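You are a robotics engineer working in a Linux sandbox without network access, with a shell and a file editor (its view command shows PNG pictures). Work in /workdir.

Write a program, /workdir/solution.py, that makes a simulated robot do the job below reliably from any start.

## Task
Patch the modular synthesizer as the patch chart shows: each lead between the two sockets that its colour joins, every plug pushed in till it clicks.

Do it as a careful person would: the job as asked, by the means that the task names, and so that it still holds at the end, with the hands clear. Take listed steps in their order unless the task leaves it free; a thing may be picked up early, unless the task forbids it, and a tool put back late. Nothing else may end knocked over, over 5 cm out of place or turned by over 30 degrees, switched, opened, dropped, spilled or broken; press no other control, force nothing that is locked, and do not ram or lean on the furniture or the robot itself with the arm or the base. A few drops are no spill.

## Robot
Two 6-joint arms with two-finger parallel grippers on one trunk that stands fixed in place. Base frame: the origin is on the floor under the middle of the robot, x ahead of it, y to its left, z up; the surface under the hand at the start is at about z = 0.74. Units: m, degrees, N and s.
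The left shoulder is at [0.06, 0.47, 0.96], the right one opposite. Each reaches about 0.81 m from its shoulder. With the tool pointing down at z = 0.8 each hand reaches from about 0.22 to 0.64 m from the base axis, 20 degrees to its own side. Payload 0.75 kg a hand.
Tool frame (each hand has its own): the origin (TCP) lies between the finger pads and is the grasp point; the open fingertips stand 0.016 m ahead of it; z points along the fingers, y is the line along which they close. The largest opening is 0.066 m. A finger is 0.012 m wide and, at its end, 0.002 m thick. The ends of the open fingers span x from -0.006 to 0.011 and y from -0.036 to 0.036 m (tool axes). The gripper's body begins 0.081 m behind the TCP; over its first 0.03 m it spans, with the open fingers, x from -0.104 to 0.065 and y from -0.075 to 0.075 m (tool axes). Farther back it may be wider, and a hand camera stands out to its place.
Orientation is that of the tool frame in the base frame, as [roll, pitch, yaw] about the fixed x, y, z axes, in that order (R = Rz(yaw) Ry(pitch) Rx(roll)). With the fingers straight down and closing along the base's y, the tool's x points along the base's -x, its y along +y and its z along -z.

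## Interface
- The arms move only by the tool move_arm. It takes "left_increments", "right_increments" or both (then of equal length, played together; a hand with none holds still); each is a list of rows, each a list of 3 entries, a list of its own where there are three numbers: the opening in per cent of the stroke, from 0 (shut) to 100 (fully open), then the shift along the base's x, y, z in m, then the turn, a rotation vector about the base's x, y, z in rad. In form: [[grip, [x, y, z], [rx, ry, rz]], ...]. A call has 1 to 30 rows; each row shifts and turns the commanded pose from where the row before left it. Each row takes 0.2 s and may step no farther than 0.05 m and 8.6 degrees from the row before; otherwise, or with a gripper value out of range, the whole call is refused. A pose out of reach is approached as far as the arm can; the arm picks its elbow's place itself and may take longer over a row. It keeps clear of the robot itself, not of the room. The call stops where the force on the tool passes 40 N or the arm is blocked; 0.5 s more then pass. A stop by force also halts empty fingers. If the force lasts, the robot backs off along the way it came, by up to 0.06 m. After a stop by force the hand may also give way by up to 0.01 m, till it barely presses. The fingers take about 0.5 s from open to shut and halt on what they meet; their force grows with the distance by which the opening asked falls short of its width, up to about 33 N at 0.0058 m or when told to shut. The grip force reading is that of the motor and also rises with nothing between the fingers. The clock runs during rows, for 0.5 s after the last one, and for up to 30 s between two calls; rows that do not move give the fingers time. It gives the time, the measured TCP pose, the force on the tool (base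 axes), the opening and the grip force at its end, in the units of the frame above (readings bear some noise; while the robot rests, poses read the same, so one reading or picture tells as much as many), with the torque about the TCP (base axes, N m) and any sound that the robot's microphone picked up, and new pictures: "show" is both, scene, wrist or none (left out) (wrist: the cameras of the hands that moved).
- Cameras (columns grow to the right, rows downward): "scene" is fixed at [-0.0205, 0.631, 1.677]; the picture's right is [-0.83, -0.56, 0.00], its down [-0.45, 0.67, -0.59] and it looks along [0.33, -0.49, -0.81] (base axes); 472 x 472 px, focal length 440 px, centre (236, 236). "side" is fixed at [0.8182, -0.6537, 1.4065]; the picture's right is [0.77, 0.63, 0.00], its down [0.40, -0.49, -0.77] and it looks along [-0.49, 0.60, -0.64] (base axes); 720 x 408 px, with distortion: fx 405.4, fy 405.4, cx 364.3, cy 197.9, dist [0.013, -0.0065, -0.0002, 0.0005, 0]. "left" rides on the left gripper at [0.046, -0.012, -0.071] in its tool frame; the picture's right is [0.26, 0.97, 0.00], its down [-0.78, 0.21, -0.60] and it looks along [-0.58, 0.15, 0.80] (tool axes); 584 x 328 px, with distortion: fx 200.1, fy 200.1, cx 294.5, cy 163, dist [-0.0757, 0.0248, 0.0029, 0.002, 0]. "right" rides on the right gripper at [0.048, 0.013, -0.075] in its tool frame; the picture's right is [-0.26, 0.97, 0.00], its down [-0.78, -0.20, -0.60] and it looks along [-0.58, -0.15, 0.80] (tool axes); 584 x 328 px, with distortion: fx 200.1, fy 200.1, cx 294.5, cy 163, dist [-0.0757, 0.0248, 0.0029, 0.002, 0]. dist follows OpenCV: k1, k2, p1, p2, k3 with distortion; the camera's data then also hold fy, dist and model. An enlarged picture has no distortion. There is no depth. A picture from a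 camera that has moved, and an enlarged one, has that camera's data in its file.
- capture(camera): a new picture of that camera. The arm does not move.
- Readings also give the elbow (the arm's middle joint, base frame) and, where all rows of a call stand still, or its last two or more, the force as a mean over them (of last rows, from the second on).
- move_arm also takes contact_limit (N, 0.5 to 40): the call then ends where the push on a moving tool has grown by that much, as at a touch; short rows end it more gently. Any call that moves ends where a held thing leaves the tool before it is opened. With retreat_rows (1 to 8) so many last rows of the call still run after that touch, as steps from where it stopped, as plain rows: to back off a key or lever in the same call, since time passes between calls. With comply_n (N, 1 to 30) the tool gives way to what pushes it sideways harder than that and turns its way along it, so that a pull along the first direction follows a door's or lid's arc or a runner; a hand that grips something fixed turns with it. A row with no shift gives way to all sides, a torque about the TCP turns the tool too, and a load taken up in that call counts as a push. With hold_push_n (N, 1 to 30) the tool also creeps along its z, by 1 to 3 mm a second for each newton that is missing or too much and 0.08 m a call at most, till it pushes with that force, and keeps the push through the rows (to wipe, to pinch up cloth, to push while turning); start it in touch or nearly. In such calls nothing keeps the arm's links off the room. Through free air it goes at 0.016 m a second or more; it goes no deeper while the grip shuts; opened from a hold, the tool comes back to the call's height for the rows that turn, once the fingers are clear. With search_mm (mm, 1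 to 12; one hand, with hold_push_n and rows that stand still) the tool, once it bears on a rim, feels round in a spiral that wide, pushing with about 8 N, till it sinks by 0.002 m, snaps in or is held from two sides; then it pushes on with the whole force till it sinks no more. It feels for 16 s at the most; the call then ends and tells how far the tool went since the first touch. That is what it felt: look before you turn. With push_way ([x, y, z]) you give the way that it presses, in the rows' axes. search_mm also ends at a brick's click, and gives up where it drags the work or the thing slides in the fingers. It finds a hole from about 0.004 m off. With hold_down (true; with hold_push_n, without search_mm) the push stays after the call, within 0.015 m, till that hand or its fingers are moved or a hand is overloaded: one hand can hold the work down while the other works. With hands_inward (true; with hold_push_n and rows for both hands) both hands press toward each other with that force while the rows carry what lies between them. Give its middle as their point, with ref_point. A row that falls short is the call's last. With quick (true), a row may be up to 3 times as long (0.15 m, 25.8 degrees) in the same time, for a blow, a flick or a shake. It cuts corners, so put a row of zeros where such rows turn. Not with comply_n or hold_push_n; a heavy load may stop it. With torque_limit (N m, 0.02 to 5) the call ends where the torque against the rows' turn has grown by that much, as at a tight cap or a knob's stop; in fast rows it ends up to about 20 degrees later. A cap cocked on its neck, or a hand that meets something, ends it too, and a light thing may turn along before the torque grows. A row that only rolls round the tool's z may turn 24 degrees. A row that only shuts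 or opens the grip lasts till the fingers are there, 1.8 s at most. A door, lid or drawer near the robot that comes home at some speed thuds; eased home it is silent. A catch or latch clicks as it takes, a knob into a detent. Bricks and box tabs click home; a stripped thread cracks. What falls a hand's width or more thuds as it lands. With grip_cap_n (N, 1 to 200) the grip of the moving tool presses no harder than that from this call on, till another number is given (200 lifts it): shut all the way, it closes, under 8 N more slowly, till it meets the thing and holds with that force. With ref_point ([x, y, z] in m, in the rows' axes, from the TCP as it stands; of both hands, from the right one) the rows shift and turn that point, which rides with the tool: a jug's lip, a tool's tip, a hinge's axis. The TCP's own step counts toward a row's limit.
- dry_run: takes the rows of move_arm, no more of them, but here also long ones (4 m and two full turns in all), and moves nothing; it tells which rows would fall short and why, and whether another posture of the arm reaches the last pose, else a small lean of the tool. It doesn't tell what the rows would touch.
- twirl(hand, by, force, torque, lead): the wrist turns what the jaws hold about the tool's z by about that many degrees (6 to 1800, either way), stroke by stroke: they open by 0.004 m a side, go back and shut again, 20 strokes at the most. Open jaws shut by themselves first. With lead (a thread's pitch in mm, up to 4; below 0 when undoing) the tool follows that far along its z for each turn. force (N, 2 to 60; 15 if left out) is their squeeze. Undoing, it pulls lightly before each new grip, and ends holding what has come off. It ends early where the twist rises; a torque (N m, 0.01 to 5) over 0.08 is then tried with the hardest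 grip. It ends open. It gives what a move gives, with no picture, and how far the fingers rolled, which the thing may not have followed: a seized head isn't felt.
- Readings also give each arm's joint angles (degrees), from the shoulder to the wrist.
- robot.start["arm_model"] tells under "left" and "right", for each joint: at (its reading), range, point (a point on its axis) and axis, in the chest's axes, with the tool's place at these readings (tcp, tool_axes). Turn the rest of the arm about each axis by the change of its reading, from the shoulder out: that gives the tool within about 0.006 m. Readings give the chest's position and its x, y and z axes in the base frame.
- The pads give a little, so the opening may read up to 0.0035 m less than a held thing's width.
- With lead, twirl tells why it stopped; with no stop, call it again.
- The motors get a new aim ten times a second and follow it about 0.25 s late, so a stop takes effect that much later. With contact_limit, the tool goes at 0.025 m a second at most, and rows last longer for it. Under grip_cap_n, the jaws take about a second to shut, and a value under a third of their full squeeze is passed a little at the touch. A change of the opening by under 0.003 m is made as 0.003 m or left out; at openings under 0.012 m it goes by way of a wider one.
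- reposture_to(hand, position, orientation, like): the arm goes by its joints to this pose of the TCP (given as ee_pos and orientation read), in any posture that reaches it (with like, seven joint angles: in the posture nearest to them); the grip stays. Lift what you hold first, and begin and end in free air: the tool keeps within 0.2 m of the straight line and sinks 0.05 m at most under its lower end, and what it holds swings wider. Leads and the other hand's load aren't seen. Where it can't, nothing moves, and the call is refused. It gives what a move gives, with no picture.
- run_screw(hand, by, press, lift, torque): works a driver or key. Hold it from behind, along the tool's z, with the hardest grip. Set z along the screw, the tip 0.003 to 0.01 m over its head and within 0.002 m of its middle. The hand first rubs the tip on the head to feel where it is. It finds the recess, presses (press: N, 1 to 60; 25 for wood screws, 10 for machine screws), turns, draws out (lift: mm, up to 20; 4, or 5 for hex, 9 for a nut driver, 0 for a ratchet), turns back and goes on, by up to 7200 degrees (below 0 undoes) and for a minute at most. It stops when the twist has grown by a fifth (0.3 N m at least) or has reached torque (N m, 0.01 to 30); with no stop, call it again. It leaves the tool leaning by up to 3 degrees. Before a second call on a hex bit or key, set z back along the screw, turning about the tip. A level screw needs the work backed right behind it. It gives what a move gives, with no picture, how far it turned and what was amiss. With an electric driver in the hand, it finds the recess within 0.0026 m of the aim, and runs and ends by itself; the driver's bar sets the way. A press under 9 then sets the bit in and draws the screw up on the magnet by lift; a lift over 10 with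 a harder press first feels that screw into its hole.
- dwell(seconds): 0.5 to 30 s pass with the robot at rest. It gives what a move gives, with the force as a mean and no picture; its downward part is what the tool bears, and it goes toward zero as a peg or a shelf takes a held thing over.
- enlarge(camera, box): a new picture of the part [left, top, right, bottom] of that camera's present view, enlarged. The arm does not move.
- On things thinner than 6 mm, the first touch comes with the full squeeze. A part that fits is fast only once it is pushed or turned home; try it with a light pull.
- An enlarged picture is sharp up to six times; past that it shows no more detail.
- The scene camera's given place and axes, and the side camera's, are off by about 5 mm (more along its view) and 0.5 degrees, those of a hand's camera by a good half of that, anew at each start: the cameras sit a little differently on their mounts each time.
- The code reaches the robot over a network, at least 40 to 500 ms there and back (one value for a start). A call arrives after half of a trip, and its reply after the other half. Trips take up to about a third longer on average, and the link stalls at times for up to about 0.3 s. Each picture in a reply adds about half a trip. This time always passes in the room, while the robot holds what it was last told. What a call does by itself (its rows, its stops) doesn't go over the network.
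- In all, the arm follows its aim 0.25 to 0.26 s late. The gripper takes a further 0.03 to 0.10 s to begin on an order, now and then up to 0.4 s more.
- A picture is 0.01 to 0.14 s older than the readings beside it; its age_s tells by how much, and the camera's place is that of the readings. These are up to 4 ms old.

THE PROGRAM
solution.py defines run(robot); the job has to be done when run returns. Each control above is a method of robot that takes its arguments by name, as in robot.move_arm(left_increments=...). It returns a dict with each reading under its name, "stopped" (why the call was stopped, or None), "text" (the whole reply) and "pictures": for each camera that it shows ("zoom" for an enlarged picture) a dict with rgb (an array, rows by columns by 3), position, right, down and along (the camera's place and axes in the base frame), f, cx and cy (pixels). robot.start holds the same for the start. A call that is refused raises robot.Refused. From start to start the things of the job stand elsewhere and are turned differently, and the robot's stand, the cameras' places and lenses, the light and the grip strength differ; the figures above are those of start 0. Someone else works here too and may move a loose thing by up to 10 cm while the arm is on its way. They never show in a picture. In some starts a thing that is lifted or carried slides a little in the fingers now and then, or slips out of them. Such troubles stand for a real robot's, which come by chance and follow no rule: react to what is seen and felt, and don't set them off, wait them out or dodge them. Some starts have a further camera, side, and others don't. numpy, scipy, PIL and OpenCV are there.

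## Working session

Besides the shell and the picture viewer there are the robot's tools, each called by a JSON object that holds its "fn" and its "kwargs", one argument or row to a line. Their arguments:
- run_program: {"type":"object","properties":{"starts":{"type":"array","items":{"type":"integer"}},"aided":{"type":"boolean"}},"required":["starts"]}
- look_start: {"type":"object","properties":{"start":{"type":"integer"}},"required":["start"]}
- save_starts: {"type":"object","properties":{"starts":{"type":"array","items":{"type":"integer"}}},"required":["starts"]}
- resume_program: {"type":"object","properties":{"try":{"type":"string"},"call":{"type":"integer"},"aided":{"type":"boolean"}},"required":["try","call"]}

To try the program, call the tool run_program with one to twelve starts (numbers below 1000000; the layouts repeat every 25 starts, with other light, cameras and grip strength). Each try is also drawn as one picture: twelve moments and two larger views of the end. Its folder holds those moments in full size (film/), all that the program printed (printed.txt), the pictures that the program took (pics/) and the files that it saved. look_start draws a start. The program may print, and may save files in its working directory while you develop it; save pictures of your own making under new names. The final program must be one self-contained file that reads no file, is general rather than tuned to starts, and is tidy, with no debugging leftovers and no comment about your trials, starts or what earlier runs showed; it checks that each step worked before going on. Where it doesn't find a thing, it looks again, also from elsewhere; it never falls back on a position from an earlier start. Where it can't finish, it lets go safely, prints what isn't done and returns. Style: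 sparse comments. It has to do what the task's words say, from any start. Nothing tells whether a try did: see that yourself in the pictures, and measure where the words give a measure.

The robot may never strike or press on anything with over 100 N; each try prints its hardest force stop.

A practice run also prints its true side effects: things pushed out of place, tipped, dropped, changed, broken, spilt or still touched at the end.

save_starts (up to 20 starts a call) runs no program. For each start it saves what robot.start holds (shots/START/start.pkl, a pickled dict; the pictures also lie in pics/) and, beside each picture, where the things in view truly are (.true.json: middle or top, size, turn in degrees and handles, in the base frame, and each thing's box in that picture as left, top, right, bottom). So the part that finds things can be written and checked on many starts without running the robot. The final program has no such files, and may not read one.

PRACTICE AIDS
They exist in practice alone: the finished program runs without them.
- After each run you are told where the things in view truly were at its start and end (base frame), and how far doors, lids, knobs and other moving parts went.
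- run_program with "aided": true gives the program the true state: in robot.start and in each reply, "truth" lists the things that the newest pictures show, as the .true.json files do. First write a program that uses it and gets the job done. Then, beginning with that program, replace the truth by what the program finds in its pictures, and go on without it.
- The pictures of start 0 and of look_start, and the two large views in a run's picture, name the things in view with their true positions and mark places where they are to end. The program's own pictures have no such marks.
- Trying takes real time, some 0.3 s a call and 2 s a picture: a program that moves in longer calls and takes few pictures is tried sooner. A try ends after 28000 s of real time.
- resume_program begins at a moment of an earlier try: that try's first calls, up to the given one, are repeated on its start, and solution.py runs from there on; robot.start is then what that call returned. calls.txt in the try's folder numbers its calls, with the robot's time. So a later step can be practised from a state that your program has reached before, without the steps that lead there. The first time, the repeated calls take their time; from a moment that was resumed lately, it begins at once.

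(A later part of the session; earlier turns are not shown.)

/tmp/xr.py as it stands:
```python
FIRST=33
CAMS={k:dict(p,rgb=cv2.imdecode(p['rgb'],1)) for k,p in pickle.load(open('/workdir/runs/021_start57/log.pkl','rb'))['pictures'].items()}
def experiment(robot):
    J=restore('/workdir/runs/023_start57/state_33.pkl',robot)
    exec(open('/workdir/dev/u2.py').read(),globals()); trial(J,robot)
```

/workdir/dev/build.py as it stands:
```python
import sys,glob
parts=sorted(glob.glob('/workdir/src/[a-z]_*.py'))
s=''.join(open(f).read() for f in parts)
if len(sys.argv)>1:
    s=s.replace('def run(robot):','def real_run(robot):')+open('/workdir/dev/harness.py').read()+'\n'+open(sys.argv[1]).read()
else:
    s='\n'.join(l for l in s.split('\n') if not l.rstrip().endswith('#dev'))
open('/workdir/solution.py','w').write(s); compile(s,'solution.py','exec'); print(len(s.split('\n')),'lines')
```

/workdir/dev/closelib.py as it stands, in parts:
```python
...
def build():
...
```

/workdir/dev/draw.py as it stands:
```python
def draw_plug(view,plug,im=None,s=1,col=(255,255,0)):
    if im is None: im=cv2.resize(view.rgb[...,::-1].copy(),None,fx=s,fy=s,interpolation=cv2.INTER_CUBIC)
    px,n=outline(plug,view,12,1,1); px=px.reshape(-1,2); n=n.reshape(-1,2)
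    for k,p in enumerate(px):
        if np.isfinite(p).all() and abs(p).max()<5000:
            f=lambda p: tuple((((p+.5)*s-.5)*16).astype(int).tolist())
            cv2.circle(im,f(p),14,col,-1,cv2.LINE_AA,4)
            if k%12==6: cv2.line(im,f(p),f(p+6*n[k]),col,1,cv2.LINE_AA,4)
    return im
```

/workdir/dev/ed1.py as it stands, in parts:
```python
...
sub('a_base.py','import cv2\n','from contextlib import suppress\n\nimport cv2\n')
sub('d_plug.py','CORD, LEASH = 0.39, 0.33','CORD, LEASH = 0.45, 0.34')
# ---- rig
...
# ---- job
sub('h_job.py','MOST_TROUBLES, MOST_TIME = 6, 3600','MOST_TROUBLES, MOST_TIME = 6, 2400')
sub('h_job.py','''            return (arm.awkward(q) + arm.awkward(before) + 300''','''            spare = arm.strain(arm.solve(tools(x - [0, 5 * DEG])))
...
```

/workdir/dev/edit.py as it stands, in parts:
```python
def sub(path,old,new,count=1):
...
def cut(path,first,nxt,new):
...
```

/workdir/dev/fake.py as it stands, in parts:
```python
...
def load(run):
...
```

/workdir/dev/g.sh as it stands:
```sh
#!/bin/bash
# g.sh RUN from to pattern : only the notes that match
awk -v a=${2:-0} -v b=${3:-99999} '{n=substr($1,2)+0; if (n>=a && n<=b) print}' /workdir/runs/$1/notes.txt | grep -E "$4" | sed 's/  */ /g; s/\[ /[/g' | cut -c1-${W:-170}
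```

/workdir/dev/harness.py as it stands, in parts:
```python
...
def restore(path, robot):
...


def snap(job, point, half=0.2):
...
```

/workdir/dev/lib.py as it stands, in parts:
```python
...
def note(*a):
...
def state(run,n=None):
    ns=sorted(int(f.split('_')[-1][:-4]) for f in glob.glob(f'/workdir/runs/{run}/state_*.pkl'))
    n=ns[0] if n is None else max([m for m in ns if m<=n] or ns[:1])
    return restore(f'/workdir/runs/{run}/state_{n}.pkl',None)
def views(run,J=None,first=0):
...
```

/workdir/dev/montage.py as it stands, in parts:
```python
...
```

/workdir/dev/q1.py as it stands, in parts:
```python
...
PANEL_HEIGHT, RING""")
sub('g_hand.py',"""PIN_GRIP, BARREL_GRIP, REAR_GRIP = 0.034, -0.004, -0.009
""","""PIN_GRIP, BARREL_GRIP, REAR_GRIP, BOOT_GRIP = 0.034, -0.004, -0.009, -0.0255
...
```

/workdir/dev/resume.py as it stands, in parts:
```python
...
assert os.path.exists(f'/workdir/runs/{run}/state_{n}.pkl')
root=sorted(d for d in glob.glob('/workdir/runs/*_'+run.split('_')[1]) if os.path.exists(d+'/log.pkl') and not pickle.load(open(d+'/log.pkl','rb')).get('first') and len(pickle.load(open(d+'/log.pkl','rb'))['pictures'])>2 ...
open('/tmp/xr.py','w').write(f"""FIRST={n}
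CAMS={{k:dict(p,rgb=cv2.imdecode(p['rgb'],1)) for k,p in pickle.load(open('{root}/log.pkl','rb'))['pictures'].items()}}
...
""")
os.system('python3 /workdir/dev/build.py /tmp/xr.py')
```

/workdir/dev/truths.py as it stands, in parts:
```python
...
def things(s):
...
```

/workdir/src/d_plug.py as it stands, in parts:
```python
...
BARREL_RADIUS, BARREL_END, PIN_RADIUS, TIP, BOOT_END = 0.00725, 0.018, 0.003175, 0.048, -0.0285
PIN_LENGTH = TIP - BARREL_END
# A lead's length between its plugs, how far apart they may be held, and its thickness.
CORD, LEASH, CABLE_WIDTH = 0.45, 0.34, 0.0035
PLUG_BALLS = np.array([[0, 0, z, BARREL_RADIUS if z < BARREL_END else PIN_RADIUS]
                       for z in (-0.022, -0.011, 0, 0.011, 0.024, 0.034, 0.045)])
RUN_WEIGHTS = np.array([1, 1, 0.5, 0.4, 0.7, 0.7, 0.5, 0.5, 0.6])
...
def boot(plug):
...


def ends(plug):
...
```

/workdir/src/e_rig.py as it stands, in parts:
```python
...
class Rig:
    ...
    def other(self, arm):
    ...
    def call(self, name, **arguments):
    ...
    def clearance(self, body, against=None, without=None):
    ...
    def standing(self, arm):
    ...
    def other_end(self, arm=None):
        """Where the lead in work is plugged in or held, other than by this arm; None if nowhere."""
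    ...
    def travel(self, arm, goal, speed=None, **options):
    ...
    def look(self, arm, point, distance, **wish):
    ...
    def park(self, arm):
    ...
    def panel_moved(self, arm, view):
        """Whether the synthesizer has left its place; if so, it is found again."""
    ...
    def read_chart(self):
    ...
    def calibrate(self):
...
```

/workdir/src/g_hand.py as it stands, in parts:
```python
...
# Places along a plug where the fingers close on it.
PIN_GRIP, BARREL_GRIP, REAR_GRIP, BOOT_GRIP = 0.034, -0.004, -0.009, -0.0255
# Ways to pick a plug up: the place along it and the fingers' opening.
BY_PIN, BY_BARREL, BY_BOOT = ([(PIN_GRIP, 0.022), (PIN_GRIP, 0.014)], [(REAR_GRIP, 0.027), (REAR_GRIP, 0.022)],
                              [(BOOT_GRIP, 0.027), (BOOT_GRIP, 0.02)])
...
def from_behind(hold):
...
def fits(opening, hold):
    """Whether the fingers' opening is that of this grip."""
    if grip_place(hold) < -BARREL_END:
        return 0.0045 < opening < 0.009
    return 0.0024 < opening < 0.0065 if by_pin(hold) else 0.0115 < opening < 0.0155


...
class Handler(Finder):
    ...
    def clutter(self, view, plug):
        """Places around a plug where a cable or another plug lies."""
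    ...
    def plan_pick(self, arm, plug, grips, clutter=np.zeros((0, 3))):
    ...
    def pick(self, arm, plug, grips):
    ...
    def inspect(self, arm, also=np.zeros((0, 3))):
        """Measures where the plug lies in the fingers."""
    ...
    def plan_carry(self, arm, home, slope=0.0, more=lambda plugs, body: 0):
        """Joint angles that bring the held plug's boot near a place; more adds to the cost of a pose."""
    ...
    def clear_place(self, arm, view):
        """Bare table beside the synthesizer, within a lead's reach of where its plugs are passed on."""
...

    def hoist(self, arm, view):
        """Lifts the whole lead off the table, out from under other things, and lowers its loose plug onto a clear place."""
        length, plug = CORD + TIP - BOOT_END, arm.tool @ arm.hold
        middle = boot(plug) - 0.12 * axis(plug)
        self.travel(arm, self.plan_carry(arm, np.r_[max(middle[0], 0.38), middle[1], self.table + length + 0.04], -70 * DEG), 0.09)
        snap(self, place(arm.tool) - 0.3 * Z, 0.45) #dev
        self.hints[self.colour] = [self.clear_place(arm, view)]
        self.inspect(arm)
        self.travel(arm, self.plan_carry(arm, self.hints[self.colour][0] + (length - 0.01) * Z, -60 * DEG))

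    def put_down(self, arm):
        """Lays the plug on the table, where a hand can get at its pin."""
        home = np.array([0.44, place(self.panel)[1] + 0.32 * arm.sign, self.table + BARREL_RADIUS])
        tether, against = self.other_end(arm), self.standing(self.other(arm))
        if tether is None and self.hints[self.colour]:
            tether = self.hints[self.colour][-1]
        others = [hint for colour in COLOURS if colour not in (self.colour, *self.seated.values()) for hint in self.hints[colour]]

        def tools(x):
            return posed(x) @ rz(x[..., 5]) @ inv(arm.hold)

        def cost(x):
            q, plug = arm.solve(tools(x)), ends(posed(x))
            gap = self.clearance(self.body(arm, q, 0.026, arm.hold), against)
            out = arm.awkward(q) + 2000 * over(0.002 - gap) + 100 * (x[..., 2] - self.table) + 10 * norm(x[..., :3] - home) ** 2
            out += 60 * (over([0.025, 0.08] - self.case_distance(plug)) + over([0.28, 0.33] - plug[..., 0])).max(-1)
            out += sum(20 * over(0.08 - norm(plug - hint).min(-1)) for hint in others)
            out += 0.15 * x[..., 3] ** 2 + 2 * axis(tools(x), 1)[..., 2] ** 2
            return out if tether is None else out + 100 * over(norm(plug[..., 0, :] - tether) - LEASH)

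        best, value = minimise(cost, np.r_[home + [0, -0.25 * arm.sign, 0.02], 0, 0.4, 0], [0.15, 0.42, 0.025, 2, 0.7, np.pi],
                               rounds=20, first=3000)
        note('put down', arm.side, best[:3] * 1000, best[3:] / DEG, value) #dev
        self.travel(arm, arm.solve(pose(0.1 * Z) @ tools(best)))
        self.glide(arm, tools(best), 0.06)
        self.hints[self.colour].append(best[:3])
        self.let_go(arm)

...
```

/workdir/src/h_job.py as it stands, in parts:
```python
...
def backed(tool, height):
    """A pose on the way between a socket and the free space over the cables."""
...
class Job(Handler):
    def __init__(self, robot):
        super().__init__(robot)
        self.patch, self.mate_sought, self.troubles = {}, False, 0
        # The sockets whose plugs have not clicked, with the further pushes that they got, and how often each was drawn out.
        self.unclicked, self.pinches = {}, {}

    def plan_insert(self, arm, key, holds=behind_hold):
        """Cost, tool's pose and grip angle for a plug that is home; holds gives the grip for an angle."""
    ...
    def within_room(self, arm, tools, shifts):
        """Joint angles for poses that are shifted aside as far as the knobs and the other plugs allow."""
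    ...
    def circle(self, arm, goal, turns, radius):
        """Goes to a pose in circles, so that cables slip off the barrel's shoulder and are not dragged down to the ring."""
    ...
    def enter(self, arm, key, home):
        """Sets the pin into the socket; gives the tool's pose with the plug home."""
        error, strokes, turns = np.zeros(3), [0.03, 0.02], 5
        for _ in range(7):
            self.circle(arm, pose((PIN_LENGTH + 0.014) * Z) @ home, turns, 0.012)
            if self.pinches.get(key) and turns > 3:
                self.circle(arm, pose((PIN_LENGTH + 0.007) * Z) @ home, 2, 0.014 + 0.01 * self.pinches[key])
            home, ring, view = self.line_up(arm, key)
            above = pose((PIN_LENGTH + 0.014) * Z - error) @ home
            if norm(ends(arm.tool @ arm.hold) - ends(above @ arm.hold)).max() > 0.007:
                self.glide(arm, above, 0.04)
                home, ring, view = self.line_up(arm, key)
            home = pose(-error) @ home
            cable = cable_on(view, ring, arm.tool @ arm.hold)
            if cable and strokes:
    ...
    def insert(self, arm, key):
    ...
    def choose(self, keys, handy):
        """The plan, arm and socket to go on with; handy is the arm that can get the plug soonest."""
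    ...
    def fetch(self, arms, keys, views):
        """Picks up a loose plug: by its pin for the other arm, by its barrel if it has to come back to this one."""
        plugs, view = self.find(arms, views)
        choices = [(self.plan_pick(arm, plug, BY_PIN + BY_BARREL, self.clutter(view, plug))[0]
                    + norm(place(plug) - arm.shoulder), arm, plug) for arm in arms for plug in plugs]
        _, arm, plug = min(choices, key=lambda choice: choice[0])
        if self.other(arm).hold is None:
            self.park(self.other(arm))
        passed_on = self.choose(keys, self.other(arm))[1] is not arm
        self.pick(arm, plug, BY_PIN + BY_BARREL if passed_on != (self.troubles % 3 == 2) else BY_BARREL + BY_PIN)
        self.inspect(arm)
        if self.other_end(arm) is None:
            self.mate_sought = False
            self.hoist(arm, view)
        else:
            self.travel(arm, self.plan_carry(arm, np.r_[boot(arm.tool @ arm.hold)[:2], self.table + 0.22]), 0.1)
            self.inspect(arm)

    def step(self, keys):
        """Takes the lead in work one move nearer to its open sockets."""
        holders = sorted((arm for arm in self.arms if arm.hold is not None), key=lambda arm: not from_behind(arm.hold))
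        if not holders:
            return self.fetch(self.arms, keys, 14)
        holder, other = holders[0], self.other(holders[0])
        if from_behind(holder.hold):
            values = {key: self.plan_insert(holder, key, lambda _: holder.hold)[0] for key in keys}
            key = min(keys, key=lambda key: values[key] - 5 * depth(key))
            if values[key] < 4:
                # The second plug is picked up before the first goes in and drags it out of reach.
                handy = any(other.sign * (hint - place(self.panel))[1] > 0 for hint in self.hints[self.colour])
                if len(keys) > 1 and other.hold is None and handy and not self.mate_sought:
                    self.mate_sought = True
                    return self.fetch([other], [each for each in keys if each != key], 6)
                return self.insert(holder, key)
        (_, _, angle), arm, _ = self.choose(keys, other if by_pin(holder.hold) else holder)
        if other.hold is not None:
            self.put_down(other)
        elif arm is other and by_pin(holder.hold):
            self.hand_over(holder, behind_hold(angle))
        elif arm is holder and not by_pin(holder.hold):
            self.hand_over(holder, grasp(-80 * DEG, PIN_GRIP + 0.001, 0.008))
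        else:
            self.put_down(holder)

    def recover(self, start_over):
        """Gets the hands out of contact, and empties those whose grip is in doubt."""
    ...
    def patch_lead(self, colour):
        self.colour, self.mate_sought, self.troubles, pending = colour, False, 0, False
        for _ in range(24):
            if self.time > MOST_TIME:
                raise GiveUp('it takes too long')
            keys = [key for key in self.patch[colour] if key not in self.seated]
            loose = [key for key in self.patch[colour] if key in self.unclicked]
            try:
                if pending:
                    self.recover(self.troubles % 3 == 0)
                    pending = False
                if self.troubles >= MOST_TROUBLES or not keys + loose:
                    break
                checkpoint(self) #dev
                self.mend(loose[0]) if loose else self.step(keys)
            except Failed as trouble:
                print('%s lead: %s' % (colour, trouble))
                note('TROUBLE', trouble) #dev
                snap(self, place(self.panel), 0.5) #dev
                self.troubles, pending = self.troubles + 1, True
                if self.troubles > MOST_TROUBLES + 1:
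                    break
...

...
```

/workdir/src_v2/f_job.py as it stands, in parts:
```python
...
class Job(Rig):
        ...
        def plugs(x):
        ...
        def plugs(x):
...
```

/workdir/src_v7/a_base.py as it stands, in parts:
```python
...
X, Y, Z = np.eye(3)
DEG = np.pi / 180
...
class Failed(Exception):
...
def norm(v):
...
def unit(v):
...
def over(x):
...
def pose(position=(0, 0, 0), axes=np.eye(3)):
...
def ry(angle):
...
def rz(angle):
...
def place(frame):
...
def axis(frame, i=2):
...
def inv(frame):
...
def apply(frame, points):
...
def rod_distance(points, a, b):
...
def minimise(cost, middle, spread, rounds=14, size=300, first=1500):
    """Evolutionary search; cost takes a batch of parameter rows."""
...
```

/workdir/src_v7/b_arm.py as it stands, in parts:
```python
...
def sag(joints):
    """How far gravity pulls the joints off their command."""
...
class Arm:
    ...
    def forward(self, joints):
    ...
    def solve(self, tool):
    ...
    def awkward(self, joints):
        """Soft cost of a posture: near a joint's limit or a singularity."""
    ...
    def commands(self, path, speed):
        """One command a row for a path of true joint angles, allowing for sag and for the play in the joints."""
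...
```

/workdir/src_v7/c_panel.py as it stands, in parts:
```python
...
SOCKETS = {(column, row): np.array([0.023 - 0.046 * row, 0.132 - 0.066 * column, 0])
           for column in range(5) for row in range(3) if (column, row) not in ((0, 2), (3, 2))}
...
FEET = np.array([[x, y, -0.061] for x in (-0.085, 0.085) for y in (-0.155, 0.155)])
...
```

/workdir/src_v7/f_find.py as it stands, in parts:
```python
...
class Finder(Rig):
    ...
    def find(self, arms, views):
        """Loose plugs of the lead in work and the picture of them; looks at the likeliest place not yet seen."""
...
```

```bash
cd /workdir/dev; export OMP_NUM_THREADS=1; cat > multi.py <<'EOF'
"""python3 dev/multi.py "code" RUN:N ... : one solution that goes on from a checkpoint, chosen by the start"""
import sys,os,glob,pickle
body=sys.argv[1]; T={}
for a in sys.argv[2:]:
    run,n=a.split(':'); assert os.path.exists(f'/workdir/runs/{run}/state_{n}.pkl')
    root=sorted(d for d in glob.glob('/workdir/runs/*_'+run.split('_')[1]) if os.path.exists(d+'/log.pkl') and not pickle.load(open(d+'/log.pkl','rb')).get('first') and len(pickle.load(open(d+'/log.pkl','rb'))['pictures'])>2)[0]
    T[int(run.split('start')[1])]=(run,int(n),root)
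open('/tmp/xr.py','w').write(f"""START=int(os.getcwd().split('start')[-1]) if 'start' in os.getcwd() else {list(T)[0]}
RUN,FIRST,_ROOT={T}[START]
CAMS={{k:dict(p,rgb=cv2.imdecode(p['rgb'],1)) for k,p in pickle.load(open(_ROOT+'/log.pkl','rb'))['pictures'].items()}}
def experiment(robot):
    J=restore(f'/workdir/runs/{{RUN}}/state_{{FIRST}}.pkl',robot)
    for k,v in Job(robot).__dict__.items() if 'arm_model' in robot.start else dict(pinches={{}},troubles=0,tugged=set()).items(): J.__dict__.setdefault(k,v)
    {body}
""".replace("Job(robot).__dict__.items() if 'arm_model' in robot.start else ",""))
os.system('python3 /workdir/dev/build.py /tmp/xr.py')
EOF
sed -n 81,120p harness.py; python3 - <<'EOF'
from lib import *
J=state('020_start103',262); J.pinches={}; a=[a for a in J.arms if a.hold is not None and from_behind(a.hold)][0]; key=(0,1)
tool=J.plan_insert(a,key,lambda _:a.hold)[1]; a.reading=a.solve(backed(tool,0.145))-a.offset; a.command=a.reading-sag(a.joints)
def follow(arm,path,speed):
    c=arm.commands(path,speed); print(len(path),len(c)); print(((ends(arm.forward(path)@arm.hold)[:,1]-apply(J.panel,[SOCKETS[key]]))*1000).round().astype(int)[::3].tolist()); arm.reading=path[-1]-arm.offset
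J.follow=follow
J.circle(a,pose((PIN_LENGTH+0.014)*Z)@tool,5,0.012); J.circle(a,pose((PIN_LENGTH+0.007)*Z)@tool,2,0.034)
print(a.forward(J.within_room(a, pose((PIN_LENGTH + 0.006) * Z) @ tool, 0.03 * X[None])[0])[:3,3]-place(tool))
EOF
```

```text
_CAMS = {}
def run(robot):
    _REC[0] = rec = robot if type(robot).__name__ in ('Replay', 'Sim') else Recorder(robot)
    _CAMS.update(robot.start['pictures'] if 'CAMS' not in globals() else CAMS)
    try:
        experiment(rec)
    except Exception:
        note(traceback.format_exc()); print(traceback.format_exc().split('\n')[-2])
63 12
[[-20, -30, 112], [-19, -28, 106], [-18, -26, 99], [-16, -25, 93], [-15, -23, 87], [-14, -21, 81], [-13, -19, 74], [-11, -17, 68], [-10, -15, 62], [-9, -13, 56], [-7, -11, 49], [-6, -9, 43], [-5, -7, 37], [-3, -5, 31], [-2, -3, 24], [-1, -1, 18], [0, 0, 14], [0, 0, 14], [0, 0, 14], [0, 0, 14], [0, 0, 14]]
27 13
[[0, 0, 13], [0, 0, 12], [0, 0, 10], [0, 0, 8], [0, 0, 7], [0, 0, 7], [0, 0, 7], [0, 0, 7], [0, 0, 7]]
[-0.   -0.    0.04]
```

```bash
cd /workdir/dev; export OMP_NUM_THREADS=1; python3 - <<'EOF'
from lib import *
J=state('020_start103',268); J.pinches={}; a=[a for a in J.arms if a.hold is not None and from_behind(a.hold)][0]; key=(0,1)
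tool=J.plan_insert(a,key,lambda _:a.hold)[1]; a.reading=a.solve(backed(tool,0.145))-a.offset; a.command=a.reading-sag(a.joints)
def follow(arm,path,speed):
    c=arm.commands(path,speed); print(len(path),len(c)); print(((ends(arm.forward(path)@arm.hold)[:,1]-apply(J.panel,[SOCKETS[key]]))*1000).round().astype(int)[::3].tolist()); arm.reading=path[-1]-arm.offset; arm.command=c[-1]
J.follow=follow
J.circle(a,pose((PIN_LENGTH+0.014)*Z)@tool,5,0.012); J.circle(a,pose((PIN_LENGTH+0.007)*Z)@tool,2,0.034)
print(a.forward(J.within_room(a, pose((PIN_LENGTH + 0.006) * Z) @ tool, 0.03 * X[None])[0])[:3,3]-place(tool))
EOF
```

```text
63 46
[[-18, -29, 112], [-25, -18, 106], [-28, -32, 99], [-10, -35, 93], [-5, -17, 87], [-20, -10, 81], [-23, -25, 74], [-5, -27, 68], [0, -9, 62], [-15, -3, 56], [-18, -17, 49], [0, -19, 43], [6, -1, 37], [-9, 5, 31], [-13, -9, 24], [5, -12, 18], [10, 6, 14], [-6, 10, 14], [-10, -6, 14], [6, -10, 14], [5, 3, 14]]
27 47
[[7, 4, 13], [-17, 29, 12], [-29, -17, 10], [17, -29, 8], [26, 15, 7], [-17, 29, 7], [-29, -17, 7], [17, -29, 7], [15, 8, 7]]
[0.02 0.   0.04]
```

```bash
cd /workdir; python3 dev/multi.py "J.patch[J.colour]=[{103:(0,1),104:(3,1),105:(0,1),112:(2,2)}[START]]; J.empty_hands=lambda:0; Job.empty_hands=lambda s:0; del J.empty_hands; J.patch_lead(J.colour); note('DONE',J.seated,J.unclicked)" 020_start103:262 020_start105:317 020_start112:316 020_start104:460
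```

```text
1975 lines
```

{"fn": "resume_program", "kwargs": {
  "try": "020_start105",
  "call": 317,
  "aided": true
}}

```text
start 105: the program ran to its end; ended at 1078 s after 90 calls; force stops 0; side effects: none; picture: runs/025_start105/film.png
truly, at the start (base frame, m): red synthesizer lead middle [0.441, -0.269, 0.743]; red synthesizer plug middle [0.589, -0.256, 0.747], turned 87.0 degrees; red synthesizer plug middle [0.586, -0.3, 0.747], turned 87.0 degrees; yellow synthesizer lead middle [0.534, 0.315, 0.743]; yellow synthesizer plug middle [0.666, 0.336, 0.747], turned 112.0 degrees; yellow synthesizer plug middle [0.682, 0.295, 0.747], turned 112.0 degrees; blue synthesizer lead middle [0.511, -0.397, 0.743]; blue synthesizer plug middle [0.657, -0.367, 0.747], turned 93.0 degrees; blue synthesizer plug middle [0.659, -0.411, 0.747], turned 93.0 degrees; green synthesizer lead middle [0.398, 0.481, 0.743]; green synthesizer plug middle [0.543, 0.515, 0.747], turned 95.0 degrees; green synthesizer plug middle [0.547, 0.471, 0.747], turned 95.0 degrees; orange synthesizer lead middle [0.442, 0.187, 0.743]; orange synthesizer plug middle [0.551, 0.288, 0.747], turned 124.0 degrees; orange synthesizer plug middle [0.576, 0.251, 0.747], turned 124.0 degrees; modular keys knob middle [0.536, 0.13, 0.807], turned to -0.0 degrees (shut -135.0, open 135.0)
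truly, at the end (base frame, m): red synthesizer lead middle [0.452, 0.055, 0.876]; red synthesizer plug middle [0.496, 0.121, 0.808], turned -8.0 degrees; red synthesizer plug middle [0.51, 0.057, 0.808], turned -158.0 degrees; yellow synthesizer lead middle [0.449, 0.045, 0.86]; yellow synthesizer plug middle [0.54, -0.072, 0.808], turned 45.0 degrees; yellow synthesizer plug middle [0.451, 0.111, 0.809], turned -9.0 degrees; blue synthesizer lead middle [0.429, -0.062, 0.839]; blue synthesizer plug middle [0.421, 0.036, 0.808], turned -75.0 degrees; blue synthesizer plug middle [0.525, -0.008, 0.808], turned 121.0 degrees; green synthesizer lead middle [0.398, 0.481, 0.743]; green synthesizer plug middle [0.543, 0.515, 0.747], turned 95.0 degrees; green synthesizer plug middle [0.547, 0.471, 0.747], turned 95.0 degrees; orange synthesizer lead middle [0.447, 0.179, 0.743]; orange synthesizer plug middle [0.565, 0.266, 0.748], turned 125.0 degrees; orange synthesizer plug middle [0.576, 0.251, 0.748], turned 124.0 degrees; modular keys knob middle [0.536, 0.13, 0.807], turned to -0.0 degrees (shut -135.0, open 135.0)
truly, parts that move: modular keys knob turns from -135 (shut) to 135 (open) degrees: -0 at the start, -0 to -0 on the way, -0 at the end; modular oscillator knob turns from -135 (shut) to 135 (open) degrees: -0 at the start, -0 to -0 on the way, -0 at the end; modular envelope knob turns from -135 (shut) to 135 (open) degrees: -0 at the start, -0 to -0 on the way, -0 at the end; modular amplifier knob turns from -135 (shut) to 135 (open) degrees: -0 at the start, -0 to -0 on the way, 0 at the end; modular filter knob turns from -135 (shut) to 135 (open) degrees: -0 at the start, -0 to -0 on the way, -0 at the end
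yellow lead: the plug did not click
yellow lead: the plug was not seen in the left hand
```

{"fn": "resume_program", "kwargs": {
  "try": "020_start112",
  "call": 316,
  "aided": true
}}

```text
start 112: the program ran to its end; ended at 807 s after 22 calls; force stops 0; side effects: ms green lead a is still touched; picture: runs/026_start112/film.png
truly, at the start (base frame, m): red synthesizer lead middle [0.385, -0.245, 0.745]; red synthesizer plug middle [0.526, -0.199, 0.747], turned 100.0 degrees; red synthesizer plug middle [0.533, -0.241, 0.747], turned 94.0 degrees; yellow synthesizer lead middle [0.522, 0.392, 0.743]; yellow synthesizer plug middle [0.66, 0.441, 0.747], turned 105.0 degrees; yellow synthesizer plug middle [0.672, 0.398, 0.747], turned 99.0 degrees; blue synthesizer lead middle [0.387, -0.282, 0.743]; blue synthesizer plug middle [0.531, -0.315, 0.747], turned 74.0 degrees; blue synthesizer plug middle [0.517, -0.355, 0.747], turned 70.0 degrees; green synthesizer lead middle [0.418, 0.426, 0.743]; green synthesizer plug middle [0.539, 0.518, 0.747], turned 125.0 degrees; green synthesizer plug middle [0.55, 0.485, 0.747], turned 120.0 degrees; orange synthesizer lead middle [0.358, 0.304, 0.743]; orange synthesizer plug middle [0.504, 0.327, 0.747], turned 90.0 degrees; orange synthesizer plug middle [0.505, 0.283, 0.747], turned 90.0 degrees; modular amplifier knob middle [0.554, -0.083, 0.807], turned to -0.0 degrees (shut -135.0, open 135.0)
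truly, at the end (base frame, m): red synthesizer lead middle [0.584, 0.099, 0.838]; red synthesizer plug middle [0.523, 0.117, 0.808], turned -39.0 degrees; red synthesizer plug middle [0.527, 0.183, 0.809], turned 114.0 degrees; yellow synthesizer lead middle [0.478, 0.108, 0.844]; yellow synthesizer plug middle [0.516, -0.015, 0.808], turned 42.0 degrees; yellow synthesizer plug middle [0.481, 0.185, 0.808], turned -73.0 degrees; blue synthesizer lead middle [0.431, 0.036, 0.834]; blue synthesizer plug middle [0.431, 0.122, 0.808], turned 14.0 degrees; blue synthesizer plug middle [0.52, 0.051, 0.808], turned -152.0 degrees; green synthesizer lead middle [0.362, 0.179, 0.885]; green synthesizer plug middle [0.426, 0.254, 0.997], turned -93.0 degrees; green synthesizer plug middle [0.428, 0.056, 0.808], turned -8.0 degrees; orange synthesizer lead middle [0.358, 0.304, 0.743]; orange synthesizer plug middle [0.504, 0.327, 0.748], turned 92.0 degrees; orange synthesizer plug middle [0.505, 0.283, 0.747], turned 90.0 degrees; modular keys knob middle [0.568, 0.18, 0.807], turned to 0.0 degrees (shut -135.0, open 135.0)
truly, parts that move: modular amplifier knob turns from -135 (shut) to 135 (open) degrees: -0 at the start, -0 to -0 on the way, 0 at the end; modular keys knob turns from -135 (shut) to 135 (open) degrees: -0 at the start, -0 to -0 on the way, 0 at the end; modular oscillator knob turns from -135 (shut) to 135 (open) degrees: -0 at the start, -0 to -0 on the way, 0 at the end; modular envelope knob turns from -135 (shut) to 135 (open) degrees: -0 at the start, -0 to -0 on the way, 0 at the end; modular filter knob turns from -135 (shut) to 135 (open) degrees: -0 at the start, -0 to -0 on the way, -0 at the end
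```

```bash
cd /workdir/dev; W=125 ./g.sh 025_start105 0 999 'press|on plug|stands|TROUB|in hand|ring |cable|stalled|down|DONE|Trace' | cut -d' ' -f1,3- | head -60; echo; W=125 ./g.sh 026_start112 0 999 'press|TROUB|in hand|ring |cable|stalled|down|DONE|Trace|miss' | cut -d' ' -f1,3- | tail -22
```

```text
[320 stands (0, 1) [0.58 0.35 -5.28] 1.55 False
[323 on plug 13.60
[324 press -5 [-0.38 0.52 6.2 ] [2.7 -2.1 -13.4] 5
[325 press -10 [-0.45 0.43 6.61] [3.8 -3.5 -16.3] 5
[326 press -15 [-0.43 0.54 7.62] [1.7 -0.1 -17.7] 5
[327 press -20 [0.07 0.03 9.28] [3.3 -3.2 -19.8] 5
[328 press -25 [0.59 0.04 10.98] [2.3 -3.3 -23.1] 5
[329 press -28 [0.53 -0.05 12. ] [5. -5.3 -25.7] 5
[330 press -28 [0.63 -0.25 12.59] [4.6 -5.7 -25.9] 5
[331 press -28 [0.74 -0.14 13.79] [3.5 -4. -24.5] 5
[332 press -28 [0.72 -0.24 14.66] [3.7 -4.5 -20.7] 5
[333 press -28 [1.27 -0.52 16.67] [-0.4 0.9 -22.7] 5
[334 press -28 [1.2 -0.92 17.87] [5.3 -6.3 -23.7] 5
[335 press -28 [1.67 -0.92 18.84] [2.4 -3.3 -19.5] 5
[336 press -28 [1.92 -1.21 20.85] [6.4 -7. -25.8] 5
[337 press -28 [2.58 -1.82 23.09] [3.1 -3.9 -23.7] 5
[338 press -28 [18.08 -11.57 75.06] [2.1 -1.9 -2.5] 5
[339 TROUBLE the plug did not click
[343 in hand left [4.94 -0.07 10.78] 29.96 along -3.03 score 0.86 13.60
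[344 in hand left [4.99 -0.07 11.44] 30.80 along -3.62 score 0.78 13.60
[344 TROUBLE the plug was not seen in the left hand
[346 put down left [395.33 241.96 762.96] [44.36 23.38 -184.96] 2.75
[359 in hand left [-6.81 0.18 9.64] -84.93 along -10.61 score 1.76 13.60
[361 in hand left [-6.58 -0.02 9.36] -84.72 along -10.36 score 1.83 13.60
[363 in hand left [-6.08 -0.04 8.54] -84.67 along -9.79 score 2.01 13.60
[373 in hand right [38.9 -0.11 2.39] -79.20 along 35.63 score 1.66 5.00
[375 in hand right [39.24 0.05 1.88] -78.64 along 36.05 score 1.25 5.00
[385 in hand left [6.3 -0.56 9.49] 25.13 along -2.45 score 1.55 15.20
[388 in hand left [6.3 -0.71 10.04] 25.54 along -2.96 score 1.50 15.20
[393 in hand left [6.12 -0.46 10.53] 25.76 along -3.33 score 1.36 15.20
[393 ring [0.33 0.18 0. ] 0.81666666 tip [0.48 0.22 4.71]
[395 in hand left [6.04 -0.42 11.17] 25.45 along -3.87 score 1.29 15.20
[395 ring [-0.05 0.14 0. ] 0.8333333 tip [0.85 3.4 10.71]
[398 down [0.66 1.28 27.87] [0.7 -0.9 3.1]
[399 press 2.50 [-2.01 1.3 21.58] [1.2 -0.8 2.6] 5
[400 press 7 [-2.84 1.59 13.85] [-0.8 -0.2 5.4] 5
[401 press 12 [-2.59 1.05 9.05] [-1.1 -1.6 12.3] 5
[402 press 17 [-3.48 1.15 0.46] [-0.1 -2. 13.6] 6
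[407 DONE {(2, 0): 'blue', (1, 2): 'blue', (1, 0): 'red', (0, 0): 'red', (3, 0): 'yellow', (0, 1): 'yellow'} {}

[318 miss right [0.79 3.82 1.5 ] [-0.44 -0.01 -0.27 0.3 0.19 -0.29] [1.9 1.3 1.9]
[319 in hand right [7.99 0.01 8.62] 25.51 along -2.40 score 1.74 13.60
[321 miss right [5.05 -4.17 5.66] [0.31 -0.54 -0.16 0.28 -0.11 0.03] [9.1 12.1 -2.1]
[322 in hand right [7.94 0.01 8.74] 25.62 along -2.51 score 1.67 13.60
[322 ring [0.57 0.3 0. ] 0.67033017 tip [1.85 -4.99 6.67]
[323 miss right [-0.21 -2.12 0.47] [0.13 0.04 -0.22 0.21 0.43 -0.13] [8.6 10.4 -2. ]
[324 in hand right [8.06 -0.04 8.76] 26.34 along -2.61 score 1.66 13.60
[324 ring [0.69 0.16 0. ] 0.71384406 tip [1.9 -1.03 13.59]
[324 cable blue 4.72 -3.32
[325 miss right [-1.01 0.27 -1.24] [-0.1 -0.08 0.5 0.32 -0.52 -0.49] [6.1 8.6 -0.4]
[326 miss right [1.49 0.19 0.33] [-0.1 0.12 -0.34 0.35 0.03 -0.54] [6.2 8. -0.6]
[327 miss right [-1.15 0.19 -2.91] [-0.06 0.42 -0.26 0.18 0.03 -0.4 ] [0.5 1. 1.7]
[327 down [-0.3 -0.12 30.12] [0.5 1. 1.7]
[328 press 2.50 [-1.95 -2.08 20.91] [-1.3 -0.1 1. ] 6
[329 press 7 [-1.3 -1.34 15.45] [-1.9 -3.5 7.4] 6
[330 press 12 [-0.14 -0.16 11.18] [1.3 4.4 16.6] 6
[331 press 17 [-0.19 -0. 10.18] [1.3 2.6 24.2] 6
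[332 press 20 [-0.91 -0.63 2.57] [4.3 7.1 17.6] 6
[333 press 23 [-0.59 -0.73 -1.33] [1.3 1.8 24.4] 7
[336 miss right [3.84 0.99 5.68] [-0.06 -0.47 -0.35 -0.1 0.42 0.08] [6.7 9.6 -1.7]
[337 miss right [1.89 0.09 0.48] [-0.21 -0.08 0.07 0.7 -0.56 -0.27] [-0.8 0.4 -3. ]
[338 DONE {(2, 0): 'blue', (1, 2): 'blue', (1, 0): 'red', (0, 0): 'red', (3, 0): 'yellow', (0, 1): 'yellow', (2, 2): 'g
```

```bash
cd /workdir/dev; for r in 023_start31 023_start56 023_start81 023_start57 023_start82 022_start31; do echo == $r; W=150 ./g.sh $r 30 999 'PULL|TROUB|LOW|END|pull plan' | cut -d' ' -f3- | awk '/PULL/{n++; if(n>=3) print; next}{print}' | tail -7; done; W=200 ./g.sh 024_start57 0 999 'TAUT|PUSH|TROUB'
```

```text
== 023_start31
== 023_start56
PULL 20 1014.25 [2.2 6.8 -22.7] 6.60 
PULL 24 1019.15 [2.2 8.4 -23.2] 6.60 [[562, -90, 748], [418, -75, 1053], [558, -18, 807]]
PULL 24 1021.83 [3.5 12.4 -24. ] 6.60 [[559, -90, 748], [418, -74, 1055], [558, -18, 807]]
PULL 28 1025.91 [4.1 11.9 -28. ] 6.60 [[554, -91, 748], [419, -73, 1060], [558, -18, 807]]
PULL 28 1028.60 [3.8 13. -28.5] 6.60 [[550, -93, 748], [419, -72, 1062], [558, -18, 807]]
PULL 32 1032.28 [4.2 12.4 -30.4] 6.60 [[547, -93, 748], [420, -71, 1066], [558, -18, 807]]
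TROUBLE the right arm fell short: stopped in row 7 (right hand): the arm was blocked; the commanded pose is now the measured one
== 023_start81
pull plan [-4.08 8.32 -13.69] 1.01 [[71.69 47.28 74.85 -92.12 90.45 120.17]
TROUBLE the right arm fell short: stopped in row 15 (right hand): the force on the tool passed its limit at 40 N (the readings are from afte
== 023_start57
PULL 20 1062.70 [10.4 1.5 -19.9] 6.70 
PULL 20 1063.40 [19.2 1.3 -21.3] 6.70 
PULL 24 1068.70 [19.1 1.2 -23.1] 6.70 [[617, -133, 751], [542, -247, 1102], [525, -192, 807]]
PULL 24 1070.40 [20.7 0.9 -23.6] 6.70 [[616, -134, 750], [542, -247, 1103], [525, -192, 807]]
PULL 28 1072.00 [21.1 0.6 -28.8] 6.70 [[616, -134, 750], [543, -247, 1105], [525, -192, 807]]
PULL 32 1074.79 [19.5 1.2 -32.4] 6.70 [[616, -134, 750], [544, -246, 1108], [525, -192, 807]]
TROUBLE the right arm fell short: stopped in row 5 (right hand): the arm was blocked; the commanded pose is now the measured one
== 023_start82
PULL 20 1044.28 [17. 0.1 -22.1] 6.40 
PULL 20 1046.09 [13.8 1. -22.3] 6.30 
PULL 24 1050.67 [14.9 0.2 -24.8] 6.30 [[635, -132, 748], [541, -248, 1085], [525, -192, 807]]
PULL 24 1052.88 [16.3 1.3 -24.9] 6.30 [[633, -132, 749], [542, -248, 1088], [525, -192, 807]]
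PULL 28 1057.38 [18.6 2.2 -28.4] 6.30 [[629, -131, 749], [543, -247, 1092], [525, -192, 807]]
PULL 28 1058.28 [22.8 1.7 -29.4] 6.30 [[628, -131, 750], [543, -247, 1093], [525, -192, 807]]
TROUBLE the right arm fell short: stopped in row 7 (right hand): the arm was blocked; the commanded pose is now the measured one
== 022_start31
TROUBLE the right arm fell short: out of reach
[36 115s] TROUBLE the right arm fell short: stopped in row 21 (right hand): the force on the tool passed its limit at 40 N (the readings are from after the stop); the commanded pose is now the measure
[42 127s] TAUT 20 [53.6 41.76 84.78 -82.39 117.12 144.01] [414.13 -287.16 1044.84] [12.3 9.7 -20. ] [[607, -160, 751], [517, -194, 807]]
[45 131s] PUSH 20 [404.44 -289.54 1072.92] [11.19 9.42 -19.8 ] None [[552, -197, 750], [461, -203, 807]]
[48 135s] PUSH 25 [378.99 -295.73 1148.65] [5.51 8.19 -23.48] None [[426, -188, 747], [387, -196, 816]]
[51 139s] PUSH 30 [348.71 -309.86 1255.02] [2.76 4.18 -23.35] None []
[54 143s] PUSH 30 [324.62 -322.82 1340.53] [0.16 -0.2 -4.06] None []
[57 146s] PUSH 30 [296.04 -339.46 1428.76] [-0.48 -2.09 -4.74] None []
```

```bash
cd /workdir/dev; cat > /tmp/e3.py <<'EOF'
import sys; sys.path.insert(0,'/workdir/dev')
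from edit import *
sub('h_job.py','(PIN_LENGTH + 0.007) * Z) @ home, 2,','(PIN_LENGTH + 0.009) * Z) @ home, 2,')
G='g_hand.py'
sub(G,'-0.009, -0.0255','-0.009, -0.029')
sub(G,'return 0.0045 < opening < 0.009','return 0.0015 < opening < 0.009')
sub(G,'''    def put_down(self, arm):''','''    def hooked(self, plugs):
        """A plug whose cable runs straight to a foot of the synthesizer, and where it comes out from under the case."""
        gaps = np.array([rod_distance(apply(self.panel, FEET), boot(plug), boot(plug) - 0.22 * axis(plug)) for plug in plugs])
        which, foot = np.unravel_index(gaps.argmin(), gaps.shape)
        note('feet', gaps.min(1) * 1000) #dev
        return (plugs[which], apply(self.panel, FEET * [1, 1.15, 1])[foot]) if gaps.min() < 0.05 else None

    def unhook(self, arm, edge, view):
        """Draws a lead out from round a foot: a slow pull raises that corner of the case till the other plug passes."""
        toward, against = unit((arm.shoulder - edge) * [1, 1, 0]), self.standing(self.other(arm))
        way = unit(Z + self.slant * toward)

        def joints(x):
            turn = rz(x[..., 0]) @ ry(x[..., 1]) @ rz(x[..., 2]) @ pose(-BOOT_END * Z) @ inv(arm.hold)
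            return arm.solve(pose(edge + np.outer([0.22, 0.38, 0.54], way)) @ turn[..., None, :, :])

        def cost(x):
            q = joints(x)
            gap = self.clearance(self.body(arm, q[..., 0, :], hold=arm.hold), against)
            return arm.awkward(q).sum(-1) + 200 * over(0.04 - gap) + 3 * x[..., 1] ** 2

        self.travel(arm, joints(minimise(cost, np.zeros(3), [np.pi, 0.4, np.pi], size=150, first=800)[0])[0], 0.06)
        force, stuck, arm.adrift = 8, 0, True
        while boot(arm.tool @ arm.hold)[2] < self.table + 0.52:
            before = place(arm.tool)[2]
            reply = self.call('move_arm', **{arm.side + '_increments': [[0, [0, 0, 0], [0, 0, 0]]] * 12},
                              hold_push_n=force, push_way=way.tolist(), hold_down=True)
            rise = place(arm.tool)[2] - before
            note('PULL', force, place(arm.tool) * 1000, arm.wrench[:3], arm.opening * 1000, reply['stopped'], self.spy()) #dev
            stuck += rise < 0.002
            force = int(np.clip(force + (2 if rise < 0.006 else -1), 8, 30))
            if reply['stopped'] or stuck > 20:
                arm.unsure = True
                raise Failed('the lead is caught under the synthesizer')
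        self.lay_out(arm, view)
        self.put_down(arm)

    def put_down(self, arm):''')
cut(G,'    def hoist(self','    def hooked(self','''    def lay_out(self, arm, view):
        """Lowers the loose plug of a hanging lead onto a clear place."""
        self.hints[self.colour] = [self.clear_place(arm, view)]
        self.travel(arm, self.plan_carry(arm, self.hints[self.colour][0] + (HANGING - 0.01) * Z, -60 * DEG))

    def hoist(self, arm):
        """Lifts the whole lead off the table, out from under other things."""
        plug = arm.tool @ arm.hold
        middle = boot(plug) - 0.12 * axis(plug)
        self.travel(arm, self.plan_carry(arm, np.r_[max(middle[0], 0.38), middle[1], self.table + HANGING + 0.04], -70 * DEG), 0.09)
        snap(self, place(arm.tool) - 0.3 * Z, 0.45) #dev
        self.inspect(arm)

''')
sub('d_plug.py','CORD, LEASH, CABLE_WIDTH = 0.45, 0.34, 0.0035\n','CORD, LEASH, CABLE_WIDTH = 0.45, 0.34, 0.0035\nHANGING = CORD + TIP - BOOT_END\n')
H='h_job.py'
cut(H,'        plugs, view = self.find(arms, views)','    def step(self','''        plugs, view = self.find(arms, views)
        hook = self.hooked(plugs) if self.other_end() is None and not self.tugged else None
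        choices = [(self.plan_pick(arm, plug, BY_BOOT if hook else BY_PIN + BY_BARREL, self.clutter(view, plug))[0]
                    + norm(place(plug) - arm.shoulder), arm, plug) for arm in arms for plug in (hook[:1] if hook else plugs)]
        _, arm, plug = min(choices, key=lambda choice: choice[0])
        if self.other(arm).hold is None:
            self.park(self.other(arm))
        if hook:
            self.tugged = True
            self.pick(arm, plug, BY_BOOT)
            self.unhook(arm, hook[1], view)
            return self.panel_moved(arm, self.look(arm, place(self.panel), 0.26))
        passed_on = self.choose(keys, self.other(arm))[1] is not arm
        self.pick(arm, plug, BY_PIN + BY_BARREL if passed_on != (self.troubles % 3 == 2) else BY_BARREL + BY_PIN)
        self.inspect(arm)
        if self.other_end(arm) is None:
            self.mate_sought = False
            self.hoist(arm)
            self.lay_out(arm, view)
        else:
            self.travel(arm, self.plan_carry(arm, np.r_[boot(arm.tool @ arm.hold)[:2], self.table + 0.22]), 0.1)
            self.inspect(arm)

''')
sub(H,'self.patch, self.mate_sought, self.troubles = {}, False, 0','self.patch, self.mate_sought, self.tugged, self.troubles = {}, False, False, 0')
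sub(H,'self.colour, self.mate_sought, self.troubles, pending = colour, False, 0, False','self.colour, self.mate_sought, self.tugged, self.troubles, pending = colour, False, False, 0, False')
sub(H,'self.troubles, pending = self.troubles + 1, True','self.troubles, self.tugged, pending = self.troubles + 1, False, True')
EOF
python3 /tmp/e3.py; cat > x16.py <<'EOF'
def experiment(robot):
    start=int(os.getcwd().split('start')[-1]); lay=start%25; var=start//25
    J=Job(robot); J.calibrate(); J.patch=J.read_chart()
    J.colour={4:'orange',6:'blue',7:'red'}[lay]; J.slant=[0,0.1,0.2][var%3]; note('SLANT',J.slant)
    def spy(self):
        out={}
        for cam in ('scene','side'):
            if cam in _CAMS and len(out)<3:
                for t in robot.capture(camera=cam)['truth']:
                    p=np.round(np.array(t.get('centre',[0,0,0]))*1000).astype(int).tolist()
                    if 'amplifier' in t['name'] or t['name']=='modular synthesizer' or J.colour+' synthesizer plug' in t['name'] and p[2]<900: out[t['name'][:9]]=p
        return list(out.values())
    Job.spy=spy
    for k in range(2):
        try:
            J.tugged=False; J.fetch(J.arms,J.patch[J.colour],14); note('END',J.spy(),place(J.panel)*1000); snap(J,place(J.panel),0.5); break
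        except Failed as e:
            note('TROUBLE',e); snap(J,place(J.panel),0.4)
            if 'missed' not in str(e): break
            J.recover(False)
EOF
cd ..; python3 dev/build.py dev/x16.py
```

```text
2036 lines
```

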